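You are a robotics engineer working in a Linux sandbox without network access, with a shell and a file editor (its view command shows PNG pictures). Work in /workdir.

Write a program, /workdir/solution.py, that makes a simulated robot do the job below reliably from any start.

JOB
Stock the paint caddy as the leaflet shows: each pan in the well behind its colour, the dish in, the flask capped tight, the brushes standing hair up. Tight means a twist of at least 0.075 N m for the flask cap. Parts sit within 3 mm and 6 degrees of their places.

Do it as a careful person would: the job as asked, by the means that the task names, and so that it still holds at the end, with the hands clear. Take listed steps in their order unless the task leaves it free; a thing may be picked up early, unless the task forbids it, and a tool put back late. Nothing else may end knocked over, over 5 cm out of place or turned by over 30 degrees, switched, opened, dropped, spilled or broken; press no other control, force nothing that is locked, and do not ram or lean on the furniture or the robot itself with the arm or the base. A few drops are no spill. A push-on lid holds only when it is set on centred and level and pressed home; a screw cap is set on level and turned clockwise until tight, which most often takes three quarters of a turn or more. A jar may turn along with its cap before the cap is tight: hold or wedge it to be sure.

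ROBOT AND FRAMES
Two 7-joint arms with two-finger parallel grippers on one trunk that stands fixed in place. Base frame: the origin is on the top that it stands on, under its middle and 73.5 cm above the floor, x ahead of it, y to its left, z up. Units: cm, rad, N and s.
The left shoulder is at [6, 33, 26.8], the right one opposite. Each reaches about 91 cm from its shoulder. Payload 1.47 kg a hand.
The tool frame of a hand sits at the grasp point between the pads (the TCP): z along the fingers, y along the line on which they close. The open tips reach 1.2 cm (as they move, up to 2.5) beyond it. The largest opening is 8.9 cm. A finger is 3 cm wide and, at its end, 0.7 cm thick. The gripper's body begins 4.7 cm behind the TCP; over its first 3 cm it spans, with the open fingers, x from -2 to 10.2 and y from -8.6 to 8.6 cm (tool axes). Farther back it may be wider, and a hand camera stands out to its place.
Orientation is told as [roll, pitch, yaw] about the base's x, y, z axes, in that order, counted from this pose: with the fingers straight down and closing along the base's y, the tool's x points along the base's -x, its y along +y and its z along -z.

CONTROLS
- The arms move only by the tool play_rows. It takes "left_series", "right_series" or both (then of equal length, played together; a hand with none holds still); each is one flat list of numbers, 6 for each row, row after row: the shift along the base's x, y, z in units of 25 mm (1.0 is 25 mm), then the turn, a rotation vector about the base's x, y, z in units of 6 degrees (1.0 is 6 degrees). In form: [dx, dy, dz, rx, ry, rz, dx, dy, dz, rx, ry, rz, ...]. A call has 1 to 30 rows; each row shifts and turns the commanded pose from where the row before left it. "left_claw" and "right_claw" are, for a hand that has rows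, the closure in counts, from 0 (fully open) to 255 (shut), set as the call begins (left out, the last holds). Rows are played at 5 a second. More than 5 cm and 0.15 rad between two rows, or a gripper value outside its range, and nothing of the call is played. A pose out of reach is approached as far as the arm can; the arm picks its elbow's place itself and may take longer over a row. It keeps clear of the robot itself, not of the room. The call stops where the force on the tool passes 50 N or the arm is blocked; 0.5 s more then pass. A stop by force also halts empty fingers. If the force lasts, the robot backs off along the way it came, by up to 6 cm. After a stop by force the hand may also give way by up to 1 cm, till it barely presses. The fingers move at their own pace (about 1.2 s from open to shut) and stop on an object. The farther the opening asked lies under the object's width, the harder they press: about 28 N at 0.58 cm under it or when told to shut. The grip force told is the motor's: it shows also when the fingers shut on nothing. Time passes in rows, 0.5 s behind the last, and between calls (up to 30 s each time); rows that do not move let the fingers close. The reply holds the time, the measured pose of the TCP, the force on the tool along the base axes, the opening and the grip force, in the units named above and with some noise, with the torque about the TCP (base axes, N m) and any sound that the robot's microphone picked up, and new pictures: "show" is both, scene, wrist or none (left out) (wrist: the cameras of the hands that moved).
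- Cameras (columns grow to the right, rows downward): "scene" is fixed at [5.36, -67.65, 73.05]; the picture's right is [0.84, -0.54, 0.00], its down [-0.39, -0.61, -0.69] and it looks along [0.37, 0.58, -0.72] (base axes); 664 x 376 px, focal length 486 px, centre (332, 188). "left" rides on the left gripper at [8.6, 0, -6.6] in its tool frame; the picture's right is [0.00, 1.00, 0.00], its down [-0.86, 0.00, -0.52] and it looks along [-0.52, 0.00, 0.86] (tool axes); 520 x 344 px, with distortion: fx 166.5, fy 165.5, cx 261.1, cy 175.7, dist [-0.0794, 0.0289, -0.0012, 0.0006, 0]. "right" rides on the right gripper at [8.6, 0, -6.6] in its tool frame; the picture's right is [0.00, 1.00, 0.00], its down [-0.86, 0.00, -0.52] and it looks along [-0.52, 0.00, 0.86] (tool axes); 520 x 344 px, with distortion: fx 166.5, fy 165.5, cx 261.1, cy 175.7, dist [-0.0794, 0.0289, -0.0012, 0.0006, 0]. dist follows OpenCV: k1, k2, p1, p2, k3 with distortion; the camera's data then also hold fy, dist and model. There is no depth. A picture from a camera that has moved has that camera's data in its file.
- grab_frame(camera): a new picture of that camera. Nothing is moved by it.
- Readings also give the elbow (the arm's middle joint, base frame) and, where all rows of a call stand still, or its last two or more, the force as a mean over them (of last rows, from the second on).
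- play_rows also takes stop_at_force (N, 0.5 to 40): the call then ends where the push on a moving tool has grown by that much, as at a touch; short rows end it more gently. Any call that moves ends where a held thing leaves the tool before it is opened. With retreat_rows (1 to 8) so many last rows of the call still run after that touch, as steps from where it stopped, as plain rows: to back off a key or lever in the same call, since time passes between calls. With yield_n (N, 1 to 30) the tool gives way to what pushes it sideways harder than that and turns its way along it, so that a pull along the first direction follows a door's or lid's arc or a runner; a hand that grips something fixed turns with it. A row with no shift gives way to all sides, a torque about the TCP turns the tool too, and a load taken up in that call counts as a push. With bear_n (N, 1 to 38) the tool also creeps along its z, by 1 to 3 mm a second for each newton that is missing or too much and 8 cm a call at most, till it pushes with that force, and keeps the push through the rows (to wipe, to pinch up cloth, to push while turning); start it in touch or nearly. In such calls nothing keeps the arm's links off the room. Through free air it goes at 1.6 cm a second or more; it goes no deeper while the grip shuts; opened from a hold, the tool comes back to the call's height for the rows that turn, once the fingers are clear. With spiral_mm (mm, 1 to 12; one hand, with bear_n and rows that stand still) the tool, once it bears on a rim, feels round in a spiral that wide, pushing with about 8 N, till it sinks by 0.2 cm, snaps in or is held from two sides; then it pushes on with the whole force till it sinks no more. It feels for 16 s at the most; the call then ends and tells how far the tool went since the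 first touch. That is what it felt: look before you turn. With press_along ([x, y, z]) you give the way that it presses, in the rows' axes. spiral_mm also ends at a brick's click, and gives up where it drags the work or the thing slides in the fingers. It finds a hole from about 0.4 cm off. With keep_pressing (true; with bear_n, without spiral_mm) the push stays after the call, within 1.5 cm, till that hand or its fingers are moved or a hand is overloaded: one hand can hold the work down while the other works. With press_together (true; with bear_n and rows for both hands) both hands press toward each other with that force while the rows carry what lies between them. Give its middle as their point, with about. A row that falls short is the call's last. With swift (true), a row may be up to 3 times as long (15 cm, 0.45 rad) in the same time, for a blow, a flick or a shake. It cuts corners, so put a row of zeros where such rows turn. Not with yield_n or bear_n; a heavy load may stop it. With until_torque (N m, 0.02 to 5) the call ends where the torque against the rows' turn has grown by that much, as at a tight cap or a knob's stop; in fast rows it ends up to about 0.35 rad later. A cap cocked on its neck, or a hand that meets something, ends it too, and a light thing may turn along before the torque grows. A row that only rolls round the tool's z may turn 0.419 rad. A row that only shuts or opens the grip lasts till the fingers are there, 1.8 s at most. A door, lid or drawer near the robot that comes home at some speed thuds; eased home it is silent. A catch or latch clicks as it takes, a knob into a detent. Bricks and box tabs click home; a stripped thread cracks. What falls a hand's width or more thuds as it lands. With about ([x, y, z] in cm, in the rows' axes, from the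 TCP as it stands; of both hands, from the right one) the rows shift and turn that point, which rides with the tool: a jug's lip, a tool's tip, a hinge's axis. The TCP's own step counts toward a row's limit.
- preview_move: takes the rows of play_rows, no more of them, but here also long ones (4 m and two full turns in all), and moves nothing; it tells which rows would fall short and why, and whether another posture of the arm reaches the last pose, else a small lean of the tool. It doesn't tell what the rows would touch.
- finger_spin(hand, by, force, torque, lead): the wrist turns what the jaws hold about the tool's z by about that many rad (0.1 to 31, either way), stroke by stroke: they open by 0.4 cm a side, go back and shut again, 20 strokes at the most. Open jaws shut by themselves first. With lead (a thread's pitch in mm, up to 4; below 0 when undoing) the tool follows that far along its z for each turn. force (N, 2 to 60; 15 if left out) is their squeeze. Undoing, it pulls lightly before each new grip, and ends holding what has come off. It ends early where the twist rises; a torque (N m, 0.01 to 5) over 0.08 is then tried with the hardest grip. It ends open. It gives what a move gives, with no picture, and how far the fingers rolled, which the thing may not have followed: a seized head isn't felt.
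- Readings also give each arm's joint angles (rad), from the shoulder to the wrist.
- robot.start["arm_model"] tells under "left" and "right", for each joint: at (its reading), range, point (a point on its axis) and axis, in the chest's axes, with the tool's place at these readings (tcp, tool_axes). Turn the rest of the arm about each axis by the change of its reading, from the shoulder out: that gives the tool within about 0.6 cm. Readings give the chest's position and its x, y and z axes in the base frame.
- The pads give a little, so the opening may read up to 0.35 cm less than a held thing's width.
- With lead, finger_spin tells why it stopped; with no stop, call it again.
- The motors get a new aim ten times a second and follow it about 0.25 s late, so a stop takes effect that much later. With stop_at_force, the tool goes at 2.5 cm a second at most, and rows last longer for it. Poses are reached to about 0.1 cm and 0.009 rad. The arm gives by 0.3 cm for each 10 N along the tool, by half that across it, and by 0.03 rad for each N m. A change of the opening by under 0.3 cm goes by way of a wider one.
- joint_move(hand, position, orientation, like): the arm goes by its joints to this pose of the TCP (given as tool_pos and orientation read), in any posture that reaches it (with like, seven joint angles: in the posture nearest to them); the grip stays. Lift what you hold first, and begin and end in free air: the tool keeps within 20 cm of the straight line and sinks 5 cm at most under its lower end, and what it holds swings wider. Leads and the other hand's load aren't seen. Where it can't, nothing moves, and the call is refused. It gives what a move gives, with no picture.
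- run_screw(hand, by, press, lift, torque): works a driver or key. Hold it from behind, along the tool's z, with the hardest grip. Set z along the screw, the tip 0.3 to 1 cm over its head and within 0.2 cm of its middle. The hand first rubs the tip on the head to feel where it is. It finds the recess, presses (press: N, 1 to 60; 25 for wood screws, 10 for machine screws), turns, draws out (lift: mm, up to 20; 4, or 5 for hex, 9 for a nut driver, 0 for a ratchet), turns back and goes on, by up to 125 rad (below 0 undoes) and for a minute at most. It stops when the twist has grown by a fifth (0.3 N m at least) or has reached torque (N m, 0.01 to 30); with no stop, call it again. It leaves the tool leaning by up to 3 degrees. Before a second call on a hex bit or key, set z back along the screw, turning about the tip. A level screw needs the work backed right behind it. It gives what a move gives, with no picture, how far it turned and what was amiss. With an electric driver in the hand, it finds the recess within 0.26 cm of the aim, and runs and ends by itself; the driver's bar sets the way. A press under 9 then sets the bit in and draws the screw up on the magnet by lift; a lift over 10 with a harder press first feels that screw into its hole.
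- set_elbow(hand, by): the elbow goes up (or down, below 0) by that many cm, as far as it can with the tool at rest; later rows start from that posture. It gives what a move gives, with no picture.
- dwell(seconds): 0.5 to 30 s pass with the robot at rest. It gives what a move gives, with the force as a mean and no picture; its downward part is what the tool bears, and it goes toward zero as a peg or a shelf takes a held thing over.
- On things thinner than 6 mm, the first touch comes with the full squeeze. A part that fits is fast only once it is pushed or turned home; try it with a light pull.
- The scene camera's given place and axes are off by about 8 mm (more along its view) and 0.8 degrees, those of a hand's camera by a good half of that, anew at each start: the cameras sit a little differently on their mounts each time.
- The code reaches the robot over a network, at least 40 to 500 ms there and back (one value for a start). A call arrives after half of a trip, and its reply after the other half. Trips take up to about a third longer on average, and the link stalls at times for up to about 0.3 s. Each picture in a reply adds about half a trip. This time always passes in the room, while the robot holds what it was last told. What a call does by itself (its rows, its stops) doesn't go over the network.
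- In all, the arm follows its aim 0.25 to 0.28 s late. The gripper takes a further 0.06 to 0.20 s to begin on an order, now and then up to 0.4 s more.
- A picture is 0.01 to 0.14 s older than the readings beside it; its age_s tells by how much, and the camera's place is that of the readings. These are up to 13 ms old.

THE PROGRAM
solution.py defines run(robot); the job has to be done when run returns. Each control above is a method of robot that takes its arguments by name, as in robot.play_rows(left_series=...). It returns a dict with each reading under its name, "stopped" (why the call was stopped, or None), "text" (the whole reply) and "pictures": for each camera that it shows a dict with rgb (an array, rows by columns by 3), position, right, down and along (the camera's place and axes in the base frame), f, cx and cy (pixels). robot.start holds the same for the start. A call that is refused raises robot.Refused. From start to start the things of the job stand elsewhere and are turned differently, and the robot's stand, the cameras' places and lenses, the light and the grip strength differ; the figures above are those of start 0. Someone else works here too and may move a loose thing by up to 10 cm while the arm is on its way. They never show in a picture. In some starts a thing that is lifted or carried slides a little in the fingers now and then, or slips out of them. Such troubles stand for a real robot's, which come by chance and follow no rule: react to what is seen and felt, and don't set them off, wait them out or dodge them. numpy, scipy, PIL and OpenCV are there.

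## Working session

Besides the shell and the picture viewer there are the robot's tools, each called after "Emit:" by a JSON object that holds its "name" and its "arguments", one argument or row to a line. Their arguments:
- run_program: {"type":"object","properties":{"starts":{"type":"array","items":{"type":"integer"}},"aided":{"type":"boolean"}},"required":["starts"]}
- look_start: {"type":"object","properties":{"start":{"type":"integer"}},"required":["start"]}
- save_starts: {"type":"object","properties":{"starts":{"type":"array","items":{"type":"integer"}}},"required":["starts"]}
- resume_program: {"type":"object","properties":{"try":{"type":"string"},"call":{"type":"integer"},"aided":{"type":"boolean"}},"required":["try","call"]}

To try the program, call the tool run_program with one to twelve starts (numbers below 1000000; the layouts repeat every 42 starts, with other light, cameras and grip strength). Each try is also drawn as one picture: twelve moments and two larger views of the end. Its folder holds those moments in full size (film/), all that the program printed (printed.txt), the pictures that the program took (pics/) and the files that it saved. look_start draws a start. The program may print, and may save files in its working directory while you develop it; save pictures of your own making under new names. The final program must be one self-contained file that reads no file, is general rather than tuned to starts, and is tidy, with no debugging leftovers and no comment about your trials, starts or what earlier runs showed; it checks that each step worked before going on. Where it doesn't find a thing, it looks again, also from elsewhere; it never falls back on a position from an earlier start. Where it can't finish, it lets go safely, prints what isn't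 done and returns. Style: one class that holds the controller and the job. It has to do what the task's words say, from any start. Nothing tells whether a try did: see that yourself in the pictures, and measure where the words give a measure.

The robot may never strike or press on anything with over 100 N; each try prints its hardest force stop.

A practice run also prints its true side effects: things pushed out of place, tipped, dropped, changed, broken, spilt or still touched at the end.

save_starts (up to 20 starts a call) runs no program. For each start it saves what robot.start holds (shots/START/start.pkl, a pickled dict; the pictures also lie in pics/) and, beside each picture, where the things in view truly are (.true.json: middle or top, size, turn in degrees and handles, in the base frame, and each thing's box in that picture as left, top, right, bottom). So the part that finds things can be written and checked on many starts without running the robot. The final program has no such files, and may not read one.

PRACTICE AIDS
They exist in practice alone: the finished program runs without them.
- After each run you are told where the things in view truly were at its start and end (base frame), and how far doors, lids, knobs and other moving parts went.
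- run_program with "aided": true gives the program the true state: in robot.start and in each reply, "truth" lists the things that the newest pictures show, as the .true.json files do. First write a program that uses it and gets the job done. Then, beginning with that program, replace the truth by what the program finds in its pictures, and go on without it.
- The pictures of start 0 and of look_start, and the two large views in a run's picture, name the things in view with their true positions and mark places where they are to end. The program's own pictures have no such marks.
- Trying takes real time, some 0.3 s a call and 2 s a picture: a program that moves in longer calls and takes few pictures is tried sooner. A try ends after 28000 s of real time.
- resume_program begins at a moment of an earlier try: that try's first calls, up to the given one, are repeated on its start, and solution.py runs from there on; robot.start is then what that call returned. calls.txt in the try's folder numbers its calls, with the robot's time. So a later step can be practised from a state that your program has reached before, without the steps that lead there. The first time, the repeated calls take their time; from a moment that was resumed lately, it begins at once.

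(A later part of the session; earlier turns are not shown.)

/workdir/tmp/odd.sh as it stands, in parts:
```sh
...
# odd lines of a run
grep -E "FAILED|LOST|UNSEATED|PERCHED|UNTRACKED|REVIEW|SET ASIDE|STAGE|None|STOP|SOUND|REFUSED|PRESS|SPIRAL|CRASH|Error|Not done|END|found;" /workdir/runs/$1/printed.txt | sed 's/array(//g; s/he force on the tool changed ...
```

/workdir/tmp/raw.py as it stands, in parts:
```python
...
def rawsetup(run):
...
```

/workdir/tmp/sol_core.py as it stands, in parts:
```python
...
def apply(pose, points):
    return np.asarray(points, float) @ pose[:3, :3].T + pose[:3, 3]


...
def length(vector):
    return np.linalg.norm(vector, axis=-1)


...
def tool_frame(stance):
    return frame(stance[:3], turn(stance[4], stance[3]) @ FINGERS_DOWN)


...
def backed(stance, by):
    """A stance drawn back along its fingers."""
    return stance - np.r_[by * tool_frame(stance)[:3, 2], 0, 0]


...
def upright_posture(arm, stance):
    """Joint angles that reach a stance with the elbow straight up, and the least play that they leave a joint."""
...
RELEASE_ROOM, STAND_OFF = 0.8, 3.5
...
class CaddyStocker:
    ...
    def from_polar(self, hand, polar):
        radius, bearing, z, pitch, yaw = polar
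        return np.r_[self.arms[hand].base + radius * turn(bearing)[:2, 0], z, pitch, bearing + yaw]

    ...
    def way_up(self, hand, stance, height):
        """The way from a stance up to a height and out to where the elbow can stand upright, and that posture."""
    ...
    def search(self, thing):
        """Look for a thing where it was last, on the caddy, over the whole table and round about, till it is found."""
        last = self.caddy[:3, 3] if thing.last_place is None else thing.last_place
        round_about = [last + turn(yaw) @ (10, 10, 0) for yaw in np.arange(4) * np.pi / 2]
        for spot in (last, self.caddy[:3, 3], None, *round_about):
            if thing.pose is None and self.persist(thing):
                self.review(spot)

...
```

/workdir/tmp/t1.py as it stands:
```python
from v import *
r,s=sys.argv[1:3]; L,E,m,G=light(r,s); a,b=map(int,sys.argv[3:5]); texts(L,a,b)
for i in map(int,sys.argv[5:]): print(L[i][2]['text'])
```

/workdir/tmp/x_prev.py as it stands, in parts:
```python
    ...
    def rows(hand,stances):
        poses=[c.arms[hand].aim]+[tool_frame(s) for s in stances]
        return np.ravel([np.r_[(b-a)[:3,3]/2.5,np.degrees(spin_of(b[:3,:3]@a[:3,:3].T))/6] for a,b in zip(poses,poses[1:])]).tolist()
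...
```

```bash
cd /workdir; for s in 0 1 2 5 7 12; do echo "== $s"; grep -E "TIPPED|SEEN|STOCKED|no tip|PLAN|FAILED|LOST|SET ASIDE|SOUND|STOP|CRASH" runs/025_start$s/printed.txt | sed 's/array(//g; s/np.False_/F/g; s/np.True_/T/g; s/he force on the tool changed by as muc.*//' | cut -c1-190; done | head -230
```

```text
== 0
[87 175s] TIPPED red pan 3.2 [ 34.   -20.5    4.2    1.07   1.02] [([32.4, -22.1, 1.0], 84.0, 90)]
[100 197s] SEEN red pan [ 32.41 -22.14   0.91] [([32.4, -22.1, 1.0], 84.0, 90)]
[118 252s] TIPPED teal pan 2.0 [ 29.5  -34.     4.2    1.07   0.56] [([27.5, -35.2, 1.6], 122.0, 90)]
[132 275s] SEEN teal pan [ 27.47 -35.21   1.56] [([27.5, -35.2, 1.6], 122.0, 90)]
[150 326s] TIPPED orange pan 3.2 [ 44.5  -26.5    5.     1.18   1.97] [([44.5, -24.7, 0.7], 163.0, 180)]
[163 347s] SEEN orange pan [ 44.45 -24.67   0.72] [([44.5, -24.7, 0.7], 163.0, 180)]
[167 375s]   travel FAILED right [ 26.41 -21.95   6.08  -0.5   -0.12] [ 27.84 -21.15  10.87  -0.5   -0.12] None None
[167 375s]   pick FAILED w 3.39 [ 27.84 -21.15  10.87] None
[167 375s] no tip beige pan
[167 375s] PLAN red pan ('right', [29.67,  0.42,  3.16, -0.5 ,  3.77]), 3.2, 5.4, ('STAGE', [ 34. , -20.5]))) dt 18.8
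[183 422s]   SET ASIDE
[183 422s] PLAN red pan ('right', [31.06,  0.42,  3.62,  0.  ,  1.67]), 3.2, 5.4, '') dt 1.9
[198 451s]   lower FAILED err [ 0.   -0.01  1.24] pitch 0.02 PRESS 
[205 462s]   lower FAILED err [-0.17  0.32  0.71] pitch 0.02 SPIRAL t sank and bears again, or is held fro
[212 486s]   lower FAILED err [0.22 0.1  1.24] pitch 0.02 SPIRAL 
[219 496s]   lower FAILED err [-0.18  0.05  0.64] pitch 0.02 SPIRAL t sank and bears again, or is held fro
[226 519s]   lower FAILED err [0.28 0.1  1.23] pitch 0.02 SPIRAL 
   STOP 228 play_rows stopped in row 1 (right hand): the held thing left the tool; the commanded pose is now the measured one
[228 522s]   put FAILED w 0.0 stopped in row 1 (right hand): the held thing left the tool; the commanded pose is now the measured one
[241 539s] PLAN red pan ('right', [30.42,  0.86,  5.97,  0.  ,  0.61]), 3.2, 4.6, '') dt 0.8
[259 593s] STOCKED red pan True 7 [([25.3, -9.5, 2.9], 103.0, 0)]
[259 593s] PLAN teal pan ('right', [23.35, -0.04,  3.34,  0.9 ,  0.62]), 2.0, 3.4, ('STAGE', [ 34. , -20.5]))) dt 92.0
[276 659s]   SET ASIDE
[276 659s] PLAN teal pan ('right', [30.72,  0.42,  3.18,  0.  ,  4.3 ]), 3.2, 4.6, '') dt 0.7
[291 682s]   lower FAILED err [0.05 0.01 0.45] pitch -0.00 PRESS 
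[299 689s] STOCKED teal pan True 9 [([32.0, -13.7, 2.9], -78.0, 0)]
[299 689s] PLAN orange pan ('right', [38.58,  0.18,  2.61,  1.07,  4.24]), 2.0, 3.4, ('STAGE', [ 34. , -20.5]))) dt 145.2
[315 748s]   SET ASIDE
[315 748s] PLAN orange pan ('right', [28.68,  0.39,  3.35,  0.9 ,  3.58]), 2.0, 4.2, ('STAGE', [ 34. , -20.5]))) dt 144.6
[319 788s]   travel FAILED right [ 30.66 -24.12   5.53   0.9   -2.32] [ 33.22 -23.29  10.82   0.9   -2.32] None None
[319 788s]   pick FAILED w 4.21 [ 33.22 -23.29  10.82] None
[332 807s] PLAN orange pan ('right', [29.09,  0.37,  3.35,  0.9 ,  3.9 ]), 2.0, 5.0, ('STAGE', [ 34. , -20.5]))) dt 118.3
[341 859s]   put FAILED w 2.39 None
[344 863s]   SET ASIDE
[357 882s] PLAN orange pan ('right', [29.39,  0.38,  3.28,  0.9 ,  3.9 ]), 2.0, 5.0, ('STAGE', [ 34. , -20.5]))) dt 158.0
[366 933s]   put FAILED w 2.39 None
[369 937s]   SET ASIDE
[382 955s] PLAN orange pan ('right', [29.44,  0.38,  3.33,  0.9 ,  3.92]), 2.0, 5.0, ('STAGE', [ 34. , -20.5]))) dt 145.5
[391 1004s]   put FAILED w 2.41 None
[394 1009s]   SET ASIDE
[407 1027s] PLAN orange pan ('right', [29.19,  0.37,  3.32,  0.9 ,  3.89]), 2.0, 5.0, ('STAGE', [ 34. , -20.5]))) dt 147.0
[416 1078s]   put FAILED w 2.4 None
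[419 1083s]   SET ASIDE
[432 1101s] PLAN orange pan ('right', [29.47,  0.38,  3.27,  0.9 ,  3.91]), 2.0, 5.0, ('STAGE', [ 34. , -20.5]))) dt 157.0
[441 1152s]   put FAILED w 2.4 None
[444 1156s]   SET ASIDE
[444 1156s] STOCKED orange pan False -7 [([34.1, -20.5, 1.6], 120.0, 90)]
[444 1156s] PLAN beige pan ('right', [24.74,  0.45,  3.17,  0.  ,  1.01]), 3.2, 4.6, '') dt 0.7
[459 1186s]   lower FAILED err [0.05 0.07 0.49] pitch -0.00 PRESS 
[468 1196s] STOCKED beige pan True 11 [([30.8, -8.2, 2.9], 103.0, 0)]
== 1
[79 138s]   pick FAILED w 4.56 [ 26.35 -30.55   8.28] None
[79 138s] no tip pink pan
[98 174s] TIPPED purple pan 2.0 [ 44.5  -26.5    4.2    1.07   1.57] [([44.7, -28.8, 1.6], -1.0, 90)]
[114 197s] SEEN purple pan [ 44.66 -28.78   1.53] [([44.7, -28.8, 1.6], -1.0, 90)]
[130 239s] TIPPED grey pan 3.2 [40.    2.    4.75  1.33  1.8 ] [([39.7, -1.1, 1.0], 51.0, 90)]
[143 259s] SEEN grey pan [39.79 -1.    1.03] [([39.7, -1.1, 1.0], 51.0, 90)]
[159 312s] TIPPED blue pan 2.0 [ 38.5  -17.5    5.39   1.13   1.04] [([32.9, -23.8, 1.0], 131.0, 90)]
[172 332s] SEEN blue pan [ 32.91 -23.73   0.98] [([32.9, -23.8, 1.0], 131.0, 90)]
[172 332s] PLAN pink pan ('right', [21.51,  0.26,  3.5 , -0.3 ,  4.34]), 3.2, 4.6, '') dt 1.7
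[191 378s] STOCKED pink pan True 11 [([25.9, -5.3, 2.9], -85.0, 0)]
[191 378s] PLAN purple pan ('right', [39.15,  0.16,  3.31,  0.9 ,  1.4 ]), 2.0, 3.4, ('STAGE', [ 44.5, -26.5]))) dt 129.0
[209 440s]   SET ASIDE
[209 440s] PLAN purple pan ('right', [39.02,  0.17,  3.17,  0.  ,  4.55]), 3.2, 4.6, '') dt 0.7
[230 474s] STOCKED purple pan True 9 [([25.6, -2.5, 2.9], 95.0, 0)]
[230 474s] PLAN grey pan None dt 23.4
[230 474s] STOCKED grey pan False 10 [([39.7, -1.1, 1.0], 51.0, 90)]
[230 474s] PLAN blue pan ('right', [26.83,  0.37,  2.73,  0.9 ,  2.59]), 3.2, 4.6, ('STAGE', [ 44.5, -26.5]))) dt 22.5
[234 513s]   travel FAILED right [ 28.38 -22.88   4.91   0.9   -3.33] [ 32.12 -21.23  10.97   0.9   -3.33] None None
[234 513s]   pick FAILED w 4.59 [ 32.12 -21.23  10.97] None
[247 534s] PLAN blue pan ('right', [27.22,  0.36,  3.23, -0.5 ,  5.74]), 3.2, 4.6, ('STAGE', [ 44.5, -26.5]))) dt 27.7
[252 578s]   travel FAILED right [ 29.87 -23.16   6.31  -0.5   -0.19] [ 29.81 -23.16   8.65  -0.5   -0.19] None None
[252 578s]   pick FAILED w 4.66 [ 29.81 -23.16   8.65] None
[265 595s] PLAN blue pan ('right', [27.19,  0.38,  2.73,  0.9 ,  2.27]), 3.2, 5.4, ('STAGE', [ 44.5, -26.5]))) dt 25.1
[283 652s]   SET ASIDE
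[283 652s] PLAN blue pan ('right', [39.04,  0.17,  3.18,  0.  ,  2.98]), 3.2, 4.6, '') dt 0.6
[300 678s]   lower FAILED err [0.17 0.11 0.57] pitch -0.00 PRESS 
[308 686s] STOCKED blue pan True 7 [([25.4, 0.3, 2.9], -85.0, 0)]
== 2
[86 168s] TIPPED pink pan 3.2 [ 35.5  -17.5    4.2    1.07   1.08] [([35.8, -21.1, 1.0], 179.0, 90)]
[99 189s] SEEN pink pan [ 35.75 -21.16   0.96] [([35.8, -21.1, 1.0], 179.0, 90)]
[119 247s] TIPPED purple pan 2.0 [37.   -7.    4.2   1.07  1.7 ] [([37.4, -9.2, 1.6], -173.0, 90)]
[133 270s] SEEN purple pan [37.38 -9.34  1.43] [([37.4, -9.2, 1.6], -173.0, 90)]
[144 312s]   travel FAILED right [ 34.   -29.5    5.     1.36   1.52] [ 34.   -29.52   5.62   1.35   1.53] stopped in row 2 (right hand): t
[152 324s] TIPPED yellow pan 3.2 [ 34.   -29.5    6.09   1.45   1.92] [([35.1, -32.5, 0.7], 110.0, 180)]
[165 346s] SEEN yellow pan [ 35.16 -32.58   0.72] [([35.1, -32.5, 0.7], 110.0, 180)]
[182 393s] TIPPED brown pan 2.0 [ 34.   -26.5    4.87   1.15   0.83] [([30.0, -30.9, 0.7], 138.0, 0)]
[195 416s] SEEN brown pan [ 29.9  -30.93   0.71] [([30.0, -30.9, 0.7], 138.0, 0)]
[195 416s] PLAN pink pan None dt 22.3
[195 416s] STOCKED pink pan False 10 [([35.8, -21.1, 1.0], -131.0, 90)]
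[195 416s] PLAN purple pan ('right', [40.42,  0.69,  3.21,  0.9 ,  1.01]), 2.0, 3.4, ('STAGE', [37., -7.]))) dt 139.6
[211 474s]   SET ASIDE
[211 474s] PLAN purple pan ('right', [40.47,  0.7 ,  3.18,  0.  ,  5.58]), 3.2, 4.6, '') dt 0.7
[229 502s] STOCKED purple pan True 9 [([26.5, -3.5, 2.9], -97.0, 0)]
[229 502s] PLAN yellow pan ('right', [29.7 , -0.04,  2.59,  1.07,  5.1 ]), 3.2, 4.6, ('STAGE', [ 37., -34.]))) dt 188.6
[245 562s]   SET ASIDE
[245 562s] PLAN yellow pan ('left', [73.22, -1.15,  3.23, -0.5 ,  1.16]), 3.2, 4.6, ('STAGE', [ 37., -34.]))) dt 54.2
[264 635s]   SET ASIDE
[264 635s] PLAN yellow pan ('right', [45.6 ,  0.78,  3.18,  0.  ,  3.41]), 3.2, 4.6, '') dt 0.5
[284 668s] STOCKED yellow pan True 8 [([27.7, 7.5, 2.9], -97.0, 0)]
[284 668s] PLAN brown pan ('right', [24.33,  0.1 ,  3.21,  0.  ,  0.76]), 2.0, 3.4, '') dt 1.7
[301 697s] STOCKED brown pan True 10 [([21.2, -0.2, 2.9], -97.0, 0)]
== 5
[82 182s] TIPPED purple pan 3.2 [ 31.   -64.     4.2    1.07  -0.29] [([28.6, -63.4, 1.0], 126.0, 90)]
[95 208s] SEEN purple pan [ 28.52 -63.47   0.94] [([28.6, -63.4, 1.0], 126.0, 90)]
   STOP 107 play_rows stopped in row 3 (right hand): the held thing left the tool; the commanded pose is now the measured one
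[107 245s]   travel FAILED right [ 22.   -61.     4.2    1.07  -0.45] [ 21.89 -60.83   6.56   1.07  -0.45] stopped in row 3 (right hand): the held thing left the tool; the commanded pose is 
[114 257s] TIPPED orange pan 2.0 [ 22.   -61.     4.2    1.07  -0.05] [([27.5, -63.5, 1.5], -113.0, 41)]
[127 282s] SEEN orange pan [ 27.53 -63.46   0.72] [([27.5, -63.5, 1.5], -113.0, 41)]
[143 329s] TIPPED beige pan 3.2 [ 25.   -55.     4.4    1.03  -0.26] [([23.9, -55.8, 1.6], -57.0, 90)]
[156 355s] SEEN beige pan [ 23.84 -55.88   1.58] [([23.9, -55.8, 1.6], -57.0, 90)]
[174 427s] TIPPED grey pan 2.0 [ 29.5  -52.     4.66   1.16   1.12] [([28.4, -54.3, 1.6], -26.0, 90)]
[187 453s] SEEN grey pan [ 28.3  -54.42   1.5 ] [([28.4, -54.3, 1.6], -26.0, 90)]
[187 453s] PLAN purple pan ('right', [40.27, -0.89,  2.81,  1.07,  0.53]), 3.2, 4.6, ('STAGE', [ 40., -37.]))) dt 24.1
[203 518s]   SET ASIDE
[203 518s] PLAN purple pan ('right', [34.29, -0.12,  3.59, -0.5 ,  2.21]), 3.2, 4.6, '') dt 2.9
[219 549s]   lower FAILED err [0.15 0.09 0.58] pitch -0.50 PRESS 
[228 561s] STOCKED purple pan True 9 [([24.9, -33.4, 2.9], -85.0, 0)]
[228 561s] PLAN orange pan ('right', [37.49, -0.97,  3.5 , -0.3 ,  1.88]), 3.2, 4.6, '') dt 2.2
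[247 600s] STOCKED orange pan True 10 [([24.3, -25.1, 2.9], 95.0, 0)]
[247 600s] PLAN beige pan ('right', [29.22, -0.86,  3.46, -0.3 ,  4.55]), 2.0, 3.4, ('STAGE', [ 25. , -62.5]))) dt 172.0
[263 662s]   SET ASIDE
[263 662s] PLAN beige pan ('right', [35.07, -1.  ,  3.64, -0.5 ,  4.66]), 2.0, 3.4, '') dt 4.7
[283 706s] STOCKED beige pan True 9 [([18.8, -28.4, 2.9], -85.0, 0)]
[283 706s] PLAN grey pan ('right', [30.32, -0.7 ,  3.27,  0.9 ,  1.81]), 2.0, 3.4, ('STAGE', [ 25. , -62.5]))) dt 183.1
[299 772s]   SET ASIDE
[299 772s] PLAN grey pan ('right', [35.35, -1.  ,  3.63, -0.5 ,  3.09]), 2.0, 3.4, '') dt 3.9
[315 807s]   lower FAILED err [ 0.03 -0.08  0.76] pitch -0.50 PRESS 
[325 836s] STOCKED grey pan True 9 [([19.8, -33.8, 2.9], 95.0, 0)]
== 7
[84 201s]   travel FAILED right [ 44.5  -16.     4.2    1.45   4.62] [ 44.58 -15.87   5.87   1.45  -1.67] stopped in row 7 (right hand): t
[87 208s]   travel FAILED right [ 44.5  -16.     4.2    1.45   5.02] [ 44.53 -15.94   5.79   1.44  -1.27] stopped in row 3 (right hand): t
[91 213s] TIPPED blue pan 3.2 [ 44.5  -16.     4.2    1.45   6.22] [([47.0, -14.7, 0.7], -58.0, 180)]
[104 235s] SEEN blue pan [ 46.99 -14.74   0.72] [([47.0, -14.7, 0.7], -58.0, 180)]
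[121 283s] TIPPED teal pan 2.0 [ 32.5  -34.     4.2    1.07   0.56] [([30.5, -35.3, 1.6], 122.0, 90)]
[134 309s] SEEN teal pan [ 30.52 -35.29   1.58] [([30.5, -35.3, 1.6], 122.0, 90)]
[150 350s] TIPPED yellow pan 3.2 [ 37.   -26.5    4.6    1.15   0.81] [([34.7, -29.7, 1.6], 142.0, 90)]
[163 376s] SEEN yellow pan [ 34.7 -29.7   1.6] [([34.7, -29.7, 1.6], 142.0, 90)]
[178 426s] TIPPED pink pan 2.0 [ 41.5  -19.     5.73   0.9    0.98] [([42.1, -15.7, 1.0], 166.0, 90)]
[191 452s] SEEN pink pan [ 42.17 -15.68   1.06] [([42.1, -15.7, 1.0], 166.0, 90)]
[191 452s] PLAN blue pan ('right', [45.13,  0.39,  2.8 ,  0.9 ,  4.88]), 3.2, 4.6, ('STAGE', [ 40., -22.]))) dt 119.0
[199 502s]   put FAILED w 3.2 None
[202 508s]   SET ASIDE
[215 529s] PLAN blue pan ('right', [45.06,  0.39,  2.8 ,  0.9 ,  4.88]), 3.2, 4.6, ('STAGE', [ 40., -22.]))) dt 110.5
[233 602s]   SET ASIDE
[233 602s] PLAN blue pan ('right', [33.94,  0.3 ,  2.73,  0.9 ,  3.36]), 3.2, 4.6, ('STAGE', [ 40., -22.]))) dt 43.1
[235 635s]   travel FAILED right [ 36.04 -24.3    4.91   0.9   -2.62] [ 43.72 -19.89  11.02  -0.67  -2.62] None None
[235 635s]   pick FAILED w 4.61 [ 43.74 -19.89  11.04] None
[248 657s] PLAN blue pan ('left', [64.77, -1.04,  2.73,  0.9 ,  4.74]), 3.2, 4.6, ('STAGE', [ 40., -22.]))) dt 55.7
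[254 701s]   travel FAILED left [ 36.27 -24.4    4.91   0.9   -2.58] [36.82 14.43 26.   -0.   -3.63] None it found no way there; nothing moved
[254 701s]   pick FAILED w 4.59 [36.84 14.43 26.02] None
[269 729s] PLAN blue pan ('left', [64.76, -1.04,  2.9 , -0.5 ,  1.61]), 3.2, 4.6, ('STAGE', [ 40., -22.]))) dt 50.6
[276 776s]   again blue pan LOST 1 [ 40.18 -21.94   0.98] d [0. 0.] sc 0.02 miss 0.51 [([40.3, -29.9, 1.0], 31.0, 90)]
[276 776s]   pick FAILED w 4.61 [ 37.61 -23.57   6.01] None
[291 806s] PLAN blue pan None dt 31.8
[291 806s] STOCKED blue pan False 3 [([40.3, -29.9, 1.0], 31.0, 90)]
[291 806s] PLAN teal pan ('right', [26.37, -0.04,  3.36,  0.9 ,  0.6 ]), 2.0, 3.4, ('STAGE', [ 40., -22.]))) dt 113.1
[308 872s]   SET ASIDE
[308 872s] PLAN teal pan ('right', [35.75,  0.31,  3.18,  0.  ,  4.92]), 3.2, 4.6, '') dt 0.7
[323 901s]   lower FAILED err [0.03 0.1  0.19] pitch 0.00 PRESS 
[324 902s]   put FAILED w 3.21 None
[332 917s]   SET ASIDE
[351 960s] PLAN teal pan ('right', [35.69,  0.31,  3.17,  0.  ,  3.35]), 3.2, 4.6, '') dt 0.7
[371 996s] STOCKED teal pan True 8 [([21.4, 8.1, 2.9], -93.0, 0)]
[371 996s] PLAN yellow pan ('right', [30.51,  0.17,  3.38,  0.9 ,  0.73]), 2.0, 2.7, ('STAGE', [ 40., -22.]))) dt 161.6
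[387 1062s]   SET ASIDE
[387 1062s] PLAN yellow pan ('right', [35.68,  0.31,  3.18,  0.  ,  1.78]), 3.2, 4.6, '') dt 0.7
[404 1093s] STOCKED yellow pan True 9 [([27.0, 7.9, 2.9], 88.0, 0)]
[404 1093s] PLAN pink pan ('right', [41.14,  0.42,  2.99, -0.5 ,  2.39]), 3.2, 4.6, ('STAGE', [ 44.5, -19. ]))) dt 26.3
[421 1154s]   SET ASIDE
[421 1154s] PLAN pink pan ('right', [40.95,  0.35,  3.18,  0.  ,  5.41]), 3.2, 4.6, '') dt 0.7
[436 1187s]   lower FAILED err [ 0.04 -0.03  0.38] pitch -0.00 PRESS 
[444 1197s] STOCKED pink pan True 9 [([26.7, -0.4, 2.9], 88.0, 0)]
== 12
[83 143s] TIPPED green pan 3.2 [ 32.5  -53.5    4.2    1.07  -0.06] [([30.0, -52.5, 1.0], 165.0, 90)]
[96 163s] SEEN green pan [ 29.88 -52.52   0.82] [([30.0, -52.5, 1.0], 165.0, 90)]
[112 204s] TIPPED pink pan 2.0 [ 37.   -53.5    4.2    1.07   0.02] [([34.5, -53.4, 1.6], -81.0, 90)]
[125 224s] SEEN pink pan [ 34.44 -53.49   1.49] [([34.5, -53.4, 1.6], -81.0, 90)]
[130 240s]   again beige pan LOST 1 [ 27.09 -46.91   0.71] d [0. 0.] sc 0.02 miss 0.46 [([19.9, -49.7, 0.7], -91.0, 0)]
[130 240s]   pick FAILED w 4.57 [ 26.9  -48.71   6.03] None
[130 240s] no tip beige pan
[146 270s] TIPPED orange pan 2.0 [ 35.5  -19.     5.66   1.06   1.04] [([35.1, -24.1, 0.7], -124.0, 0)]
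[159 290s] SEEN orange pan [ 35.1  -24.22   0.71] [([35.1, -24.1, 0.7], -124.0, 0)]
[159 290s] PLAN green pan ('right', [32.11, -0.67,  2.99, -0.3 ,  3.55]), 3.2, 4.6, ('STAGE', [ 25., -52.]))) dt 37.2
[175 348s]   SET ASIDE
[175 348s] PLAN green pan ('right', [25.99, -0.8 ,  3.55, -0.3 ,  3.41]), 2.0, 3.4, '') dt 9.9
[194 386s] STOCKED green pan True 9 [([17.7, -17.3, 2.9], -79.0, 0)]
[194 386s] PLAN pink pan ('right', [36.57, -0.58,  3.06,  1.07,  0.77]), 2.0, 3.4, ('STAGE', [ 25., -52.]))) dt 183.7
[212 449s]   SET ASIDE
[212 449s] PLAN pink pan ('right', [26.89, -0.79,  3.51, -0.3 ,  1.83]), 3.2, 4.6, '') dt 2.2
[231 477s] STOCKED pink pan True 9 [([24.2, -21.8, 2.9], -79.0, 0)]
[231 477s] PLAN beige pan ('right', [20.29,  0.8 ,  6.69, -0.5 ,  4.18]), 3.2, 4.6, '') dt 7.6
[237 491s]   again beige pan LOST 1 [ 19.93 -17.63   3.52] d [0. 0.] sc -0.02 miss 0.22 [([19.9, -49.7, 0.7], -91.0, 0)]
[237 491s]   pick FAILED w 4.61 [ 19.75 -16.93   9.71] None
[300 623s] PLAN beige pan ('right', [21.92, -0.88,  3.59, -0.5 ,  2.44]), 3.2, 4.6, '') dt 1.8
[322 685s] STOCKED beige pan True 7 [([18.2, -20.1, 2.9], 100.0, 0)]
[322 685s] PLAN orange pan ('right', [30.41,  0.29,  3.17,  0.  ,  3.82]), 3.2, 4.6, '') dt 0.7
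[339 708s] STOCKED orange pan True 10 [([23.1, -16.3, 2.9], -79.0, 0)]
```

```bash
cd /workdir/tmp; cat v.py | head -40; for a in "0 163 167" "0 315 319" "1 230 234" "1 248 252" "7 233 235" "1 75 79"; do set -- $a; echo "=== $a"; python3 t1.py 025 $1 $2 $3 $3 | cut -c1-420; done
```

```text
import sys; sys.path.insert(0,'/workdir/tmp')
from off import *
def getrun(r,s):
    L,d=loadrun(r,s); E=[]
    f=open(d+'/ev.pkl','rb')
    while True:
        try: E.append(pickle.load(f))
        except Exception: break
    mounts={'left':np.zeros(6),'right':np.zeros(6)}
    for e in E:
        if e[1]=='calib': mounts[e[2]]=e[4]
    return L,E,views_of(L,mounts),mounts
def full(v,k=1,items=()):
    im=np.clip(v.rgb,0,255).astype(np.uint8)[:,:,::-1].copy()
    if k!=1: im=cv2.resize(im,None,fx=k,fy=k,interpolation=cv2.INTER_CUBIC)
    for shape,pose in items:
        pts,_=visible_edges(v,shape,pose)
        for u in (project(v,apply(pose,pts))+.5)*k-.5: cv2.circle(im,tuple(np.round(u).astype(int).tolist()),1,(0,255,0),-1)
    im=im[::-1,::-1].copy(); cv2.putText(im,str(v.n),(3,14),0,.5,(0,255,255)); return im
def texts(L,a,b):
    for i in range(a,b+1):
        n,k,o=L[i]; kk={x:(y if not isinstance(y,list) or len(y)<8 else len(y)//6) for x,y in k.items()}
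        h='left' if any('left' in str(x) for x in list(k.keys())+[k.get('hand',''),k.get('camera','')]) else 'right'
        print(i,n,kk,*( [o['t'],o[h+'_tool_pos'],'F',o[h+'_wrist_force'],'M',o[h+'_moment'],'w',o[h+'_gripper_width'],o[h+'_grip_force'],o['stopped'],o.get('sound','')] if h+'_tool_pos' in o else []))
if __name__=='__main__':
    r,s=sys.argv[1],sys.argv[2]; L,E,V,m=getrun(r,s)
    a,b=map(int,sys.argv[3:5]); texts(L,a,b)
    ims=[full(v) for v in V if a<=v.n<=b]
    if ims: mont(ims,min(3,len(ims)))
=== 0 163 167
163 grab_frame {'camera': 'right'}
164 play_rows {'right_series': 2} 363.8 [47.48, -26.01, 14.06] F [0.0, 0.3, -0.7] M [-0.02, 0.03, 0.04] w 8.9 0.1 None 
165 play_rows {'right_series': 2, 'right_claw': 157} 365.7 [47.47, -26.01, 14.05] F [0.0, 0.4, -0.6] M [0.0, 0.02, 0.01] w 3.39 0.1 None 
166 joint_move {'hand': 'right', 'position': [34.12241184708508, -17.769839224913497, 11.0], 'orientation': [0.0, -0.5, -0.12471991687035455], 'like': [0.5535880789461476, -0.48993692875484735, 0.0, 2.987807474127081, -0.9218791481807384, 0.38716485586320404, -1.6414968495708837]} 371.5 [34.15, -17.75, 11.03] F [0.2, -0.1, 0.8] M [-0.01, -0.02, -0.02] w 3.39 0.0 None 
167 play_rows {'right_series': 3, 'stop_at_force': 10} 375.1 [27.84, -21.15, 10.87] F [-0.1, -0.3, 0.5] M [0.03, 0.01, 0.0] w 3.39 0.0 None 
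t: 375.1
left_tool_pos: [36.0, 32.96, 27.01]
left_orientation: [0.002, 0.0, 1.604]
left_wrist_force: [0.2, -0.1, 0.8]
left_moment: [0.01, -0.01, 0.01]
left_gripper_width: 8.86
left_grip_force: 0.0
left_joint angles: [0.021, -0.616, -0.016, 2.468, -0.009, 1.292, -1.527]
left_elbow: [-6.59, 33.6, 53.84]
right_tool_pos: [27.84, -21.15, 10.87]
right_orientation: [0.003, -0.501, -0.122]
right_wrist_force: [-0.1, -0.3, 0.5]
right_moment: [0.03, 0.01, 0.0]
right_gripper_width: 3.39
right_grip_force: 0.0
right_joint angles: [1.461, -1.349, -0.897, 3.168, -1.414, 1.375, -1.424]
right_elbow: [7.2, -61.28, 36.45]
right hand out of reach, approached as far as the arm can: row 3 (row 3: joint 4 at its end (1 is at the shoulder); short by 1.7 cm and 0.0 rad)
right joints allow a turn about the tool's z of: [4.363, -1.571]
chest position: [0.0, -0.02, 26.81]
chest axes: [[1.0, 0.0002, 0.0], [-0.0002, 1.0, 0.0], [0.0, 0.0, 1.0]]
=== 0 315 319
315 play_rows {'right_series': 2} 747.7 [37.14, -18.68, 6.27] F [0.4, -0.6, -0.8] M [-0.04, -0.03, 0.01] w 2.79 0.0 None 
316 play_rows {'right_series': 3} 779.0 [37.15, -18.82, 10.92] F [-0.1, -0.2, -0.9] M [-0.02, 0.0, 0.01] w 2.79 0.0 None 
317 play_rows {'right_series': 2, 'right_claw': 134} 780.6 [37.15, -18.81, 10.91] F [-0.7, -0.5, -0.2] M [-0.01, 0.03, 0.01] w 4.21 0.1 None 
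318 joint_move {'hand': 'right', 'position': [38.18062881851713, -21.404897833958415, 11.0], 'orientation': [0.0, 0.9, -2.316958853061794], 'like': [0.18272098442416537, -0.3927420153420454, 0.0, 2.974156264707956, 1.9760337604564782, 0.5355232193054265, -2.468412586724975]} 784.2 [38.12, -21.42, 10.94] F [0.2, 0.1, 1.0] M [0.03, -0.01, -0.01] w 4.21 0.0 None 
319 play_rows {'right_series': 3, 'stop_at_force': 10} 788.2 [33.22, -23.29, 10.82] F [0.5, -0.3, -0.4] M [-0.01, 0.02, -0.02] w 4.21 0.1 None 
t: 788.2
left_tool_pos: [36.0, 32.96, 27.0]
left_orientation: [0.002, 0.0, 1.602]
left_wrist_force: [-1.1, -1.0, 0.7]
left_moment: [-0.02, 0.02, -0.02]
left_gripper_width: 8.86
left_grip_force: 0.1
left_joint angles: [0.024, -0.616, -0.019, 2.468, -0.01, 1.292, -1.527]
left_elbow: [-6.62, 33.17, 53.49]
right_tool_pos: [33.22, -23.29, 10.82]
right_orientation: [0.001, 0.899, -2.316]
right_wrist_force: [0.5, -0.3, -0.4]
right_moment: [-0.01, 0.02, -0.02]
right_gripper_width: 4.21
right_grip_force: 0.1
right_joint angles: [0.925, -0.869, -0.89, 3.046, 2.082, -0.033, -2.911]
right_elbow: [-2.87, -51.84, 48.27]
right hand out of reach, approached as far as the arm can: row 3 (row 3: the arm would meet the robot's body; short by 2.7 cm and 0.0 rad)
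right joints allow a turn about the tool's z of: [6.283, 0.0]
chest position: [-0.01, -0.02, 26.81]
chest axes: [[1.0, 0.0, 0.0], [0.0, 1.0, 0.0], [0.0, 0.0, 1.0]]
=== 1 230 234
230 grab_frame {'camera': 'right'}
231 play_rows {'right_series': 2} 504.8 [25.63, -2.31, 10.97] F [0.1, -0.1, 0.0] M [0.04, -0.02, 0.03] w 3.99 0.0 None 
232 play_rows {'right_series': 2, 'right_claw': 123} 506.1 [25.64, -2.31, 10.96] F [-0.1, 0.2, 0.2] M [-0.02, 0.0, 0.02] w 4.59 0.1 None 
233 joint_move {'hand': 'right', 'position': [37.4907967395732, -18.759722196251133, 11.0], 'orientation': [0.0, 0.9, 2.95463502929553], 'like': [0.6828222566489244, -0.34496916088626317, 0.0, 2.9420168647489757, -1.751163612916168, 0.654293739522664, 2.4309410474739206]} 510.4 [37.51, -18.78, 11.03] F [0.7, -0.2, -0.1] M [-0.02, 0.0, -0.01] w 4.59 0.1 None 
234 play_rows {'right_series': 4, 'stop_at_force': 10} 513.4 [32.12, -21.23, 10.97] F [0.1, 0.0, -1.3] M [0.03, 0.0, 0.02] w 4.59 0.0 None 
t: 513.4
left_tool_pos: [36.02, 33.03, 26.98]
left_orientation: [0.002, 0.002, 1.602]
left_wrist_force: [-0.7, 0.0, -0.4]
left_moment: [0.04, -0.02, 0.0]
left_gripper_width: 8.88
left_grip_force: 0.1
left_joint angles: [0.021, -0.614, -0.019, 2.468, -0.01, 1.29, -1.531]
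left_elbow: [-6.39, 33.36, 53.95]
right_tool_pos: [32.12, -21.23, 10.97]
right_orientation: [-0.003, 0.899, 2.949]
right_wrist_force: [0.1, 0.0, -1.3]
right_moment: [0.03, 0.0, 0.02]
right_gripper_width: 4.59
right_grip_force: 0.0
right_joint angles: [0.895, -0.654, -0.11, 3.159, -1.574, 0.771, 2.288]
right_elbow: [-2.34, -44.07, 53.28]
right hand out of reach, approached as far as the arm can: row 3 (row 3: joint 4 at its end (1 is at the shoulder); short by 1.6 cm and 0.0 rad)
right joints allow a turn about the tool's z of: [0.698, -5.236]
chest position: [0.01, 0.02, 26.81]
chest axes: [[1.0, 0.0, 0.0], [0.0, 1.0, 0.0], [0.0, 0.0, 1.0]]
=== 1 248 252
248 play_rows {'right_series': 2} 564.6 [37.63, -22.09, 12.04] F [-0.3, -0.2, 0.4] M [0.01, 0.01, 0.01] w 8.89 0.1 None 
249 play_rows {'right_series': 2, 'right_claw': 123} 566.2 [37.62, -22.12, 12.04] F [-0.2, 0.8, 0.5] M [0.0, 0.02, -0.02] w 4.66 0.1 None 
250 joint_move {'hand': 'right', 'position': [35.41559658814244, -20.880510294268227, 11.0], 'orientation': [0.0, -0.5, -0.18964585142556345], 'like': [0.4280227422720887, -0.5082022285980993, 0.0, 3.006912763854903, -0.9162716733712889, 0.35751343239718847, -1.6994995026170936]} 572.0 [35.43, -20.88, 11.03] F [-1.0, -0.1, 0.8] M [0.04, 0.01, 0.04] w 4.66 0.1 None 
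251 play_rows {'right_series': 3, 'stop_at_force': 10} 575.9 [29.85, -23.12, 10.97] F [0.3, -0.1, 0.0] M [-0.04, 0.01, -0.01] w 4.66 0.0 None 
252 play_rows {'right_series': 2, 'stop_at_force': 10} 578.1 [29.81, -23.16, 8.65] F [0.5, -0.2, 0.4] M [0.05, 0.02, -0.01] w 4.66 0.1 None 
t: 578.1
left_tool_pos: [36.02, 33.04, 26.98]
left_orientation: [0.002, 0.002, 1.602]
left_wrist_force: [-0.4, -0.4, -0.3]
left_moment: [-0.01, -0.02, -0.01]
left_gripper_width: 8.88
left_grip_force: 0.1
left_joint angles: [0.021, -0.614, -0.019, 2.468, -0.01, 1.29, -1.531]
left_elbow: [-6.39, 33.36, 53.95]
right_tool_pos: [29.81, -23.16, 8.65]
right_orientation: [0.002, -0.503, -0.186]
right_wrist_force: [0.5, -0.2, 0.4]
right_moment: [0.05, 0.02, -0.01]
right_gripper_width: 4.66
right_grip_force: 0.1
right_joint angles: [1.36, -1.237, -1.052, 3.164, -1.587, 1.267, -1.403]
right_elbow: [4.82, -60.15, 38.86]
right hand out of reach, approached as far as the arm can: row 2 (row 2: the arm would meet the robot's body; short by 2.4 cm and 0.0 rad)
right joints allow a turn about the tool's z of: [4.363, -1.571]
chest position: [0.01, 0.02, 26.81]
chest axes: [[1.0, 0.0, 0.0], [0.0, 1.0, 0.0], [0.0, 0.0, 1.0]]
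=== 7 233 235
233 play_rows {'right_series': 2} 601.9 [43.72, -19.88, 5.63] F [0.5, 0.0, -1.0] M [-0.01, 0.01, 0.04] w 3.99 0.1 None 
234 play_rows {'right_series': 2} 633.2 [43.71, -19.9, 11.07] F [-0.1, -0.5, -0.3] M [0.05, 0.0, 0.03] w 3.99 0.1 None 
235 play_rows {'right_series': 2, 'right_claw': 123} 634.8 [43.74, -19.89, 11.04] F [0.5, 0.3, 0.7] M [0.02, 0.01, 0.01] w 4.61 0.1 None 
t: 634.8
left_tool_pos: [35.92, 33.02, 27.03]
left_orientation: [-0.001, 0.003, 1.604]
left_wrist_force: [0.1, -0.2, -0.1]
left_mean force: [0.03, -0.06, 0.22]
left_moment: [-0.01, -0.01, -0.02]
left_gripper_width: 8.88
left_grip_force: 0.1
left_joint angles: [0.024, -0.621, -0.023, 2.471, -0.009, 1.29, -1.531]
left_elbow: [-6.7, 33.43, 53.42]
right_tool_pos: [43.74, -19.89, 11.04]
right_orientation: [0.0, -0.669, -2.62]
right_wrist_force: [0.5, 0.3, 0.7]
right_mean force: [-0.09, 0.0, 0.03]
right_moment: [0.02, 0.01, 0.01]
right_gripper_width: 4.61
right_grip_force: 0.1
right_joint angles: [0.396, 0.457, -0.012, 1.799, -0.08, 1.55, -0.108]
right_elbow: [22.61, -26.16, 50.76]
right joints allow a turn about the tool's z of: [4.189, -3.142]
chest position: [-0.01, 0.01, 26.8]
chest axes: [[1.0, 0.0, 0.0], [0.0, 1.0, 0.0], [0.0, 0.0, 1.0]]
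=== 1 75 79
75 play_rows {'right_series': 2, 'stop_at_force': 10} 134.2 [26.67, -29.31, 6.03] F [-0.5, -0.3, -0.2] M [0.01, 0.01, -0.01] w 4.56 0.0 None 
76 grab_frame {'camera': 'right'}
77 play_rows {'right_series': 2, 'stop_at_force': 6} 135.7 [26.67, -28.83, 5.13] F [0.2, 0.2, -0.3] M [0.0, 0.03, 0.0] w 4.56 0.1 None 
78 play_rows {'right_series': 2, 'right_claw': 123} 136.7 [26.66, -28.83, 5.12] F [1.0, 0.4, -0.9] M [0.01, -0.01, 0.01] w 4.56 0.1 None 
79 play_rows {'right_series': 2} 137.7 [26.35, -30.55, 8.28] F [0.3, 0.2, -0.5] M [0.02, 0.01, -0.01] w 4.56 0.1 None 
t: 137.7
left_tool_pos: [36.01, 33.0, 26.99]
left_orientation: [0.002, 0.002, 1.602]
left_wrist_force: [-0.5, -0.8, 0.4]
left_moment: [-0.01, 0.03, -0.01]
left_gripper_width: 8.88
left_grip_force: 0.1
left_joint angles: [0.019, -0.614, -0.016, 2.466, -0.007, 1.29, -1.532]
left_elbow: [-6.45, 33.54, 53.91]
right_tool_pos: [26.35, -30.55, 8.28]
right_orientation: [0.002, -0.499, 1.461]
right_wrist_force: [0.3, 0.2, -0.5]
right_moment: [0.02, 0.01, -0.01]
right_gripper_width: 4.56
right_grip_force: 0.1
right_joint angles: [-0.689, -0.696, 0.415, 3.067, 0.866, 1.089, 0.738]
right_elbow: [-4.42, -22.07, 52.31]
right joints allow a turn about the tool's z of: [1.571, -5.061]
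chest position: [0.01, 0.02, 26.81]
chest axes: [[1.0, 0.0, 0.0], [0.0, 1.0, 0.0], [0.0, 0.0, 1.0]]
```

```bash
cd /workdir/tmp; cat > e3.py <<'EOF'
from raw import *
import re
c,m,N=rawsetup('024_start175'); rows=[]
for f in sorted(glob.glob('/workdir/runs/02[0-5]_*/printed.txt')+glob.glob('/workdir/runs/01[6-9]_*/printed.txt')):
    T=open(f).read().split('\n')
    for i,l in enumerate(T):
        k=re.search(r"PLAN (.*) \('(\w+)', array\(\[(.*?)\]\)",l)
        if not k: continue
        pol=np.array([float(x) for x in k[3].split(',')]); h=k[2]; s=c.from_polar(h,pol)
        nxt=[x for x in T[i+1:i+6]]; fail=any('travel FAILED' in x and x.rstrip().endswith('None None') for x in nxt[:1]) or any('pick FAILED' in x and x.rstrip().endswith('None') and 'again' in nxt[0] and 'LOST' not in nxt[0] for x in nxt[1:2])
        b=backed(s,STAND_OFF); top=c.way_up(h,b,11)[0][0]
        wrist=apply(tool_frame(b),(0,0,-25)); rw=length(wrist[:2]-c.arms[h].base)
        if pol[0]<33: rows.append((fail,f.split('/')[3],k[1],pol,[round(float(upright_posture(c.arms[h],x)[1]),2) for x in (s,b,top)],round(float(rw),1),round(float(wrist[2]),1)))
print(len(rows))
for r in sorted(rows,key=lambda r:r[4][1])[:60]: print(*r)
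print('fails')
for r in rows:
    if r[0]: print(*r)
EOF
python3 e3.py
```

```text
Traceback (most recent call last):
  File "/workdir/tmp/e3.py", line 9, in <module>
    pol=np.array([float(x) for x in k[3].split(',')]); h=k[2]; s=c.from_polar(h,pol)
                                                                 ~~~~~~~~~~~~^^^^^^^
  File "/workdir/tmp/sol_core.py", line 955, in from_polar
    radius, bearing, z, pitch, yaw = polar
    ^^^^^^^^^^^^^^^^^^^^^^^^^^^^^^
ValueError: not enough values to unpack (expected 5, got 2)
```

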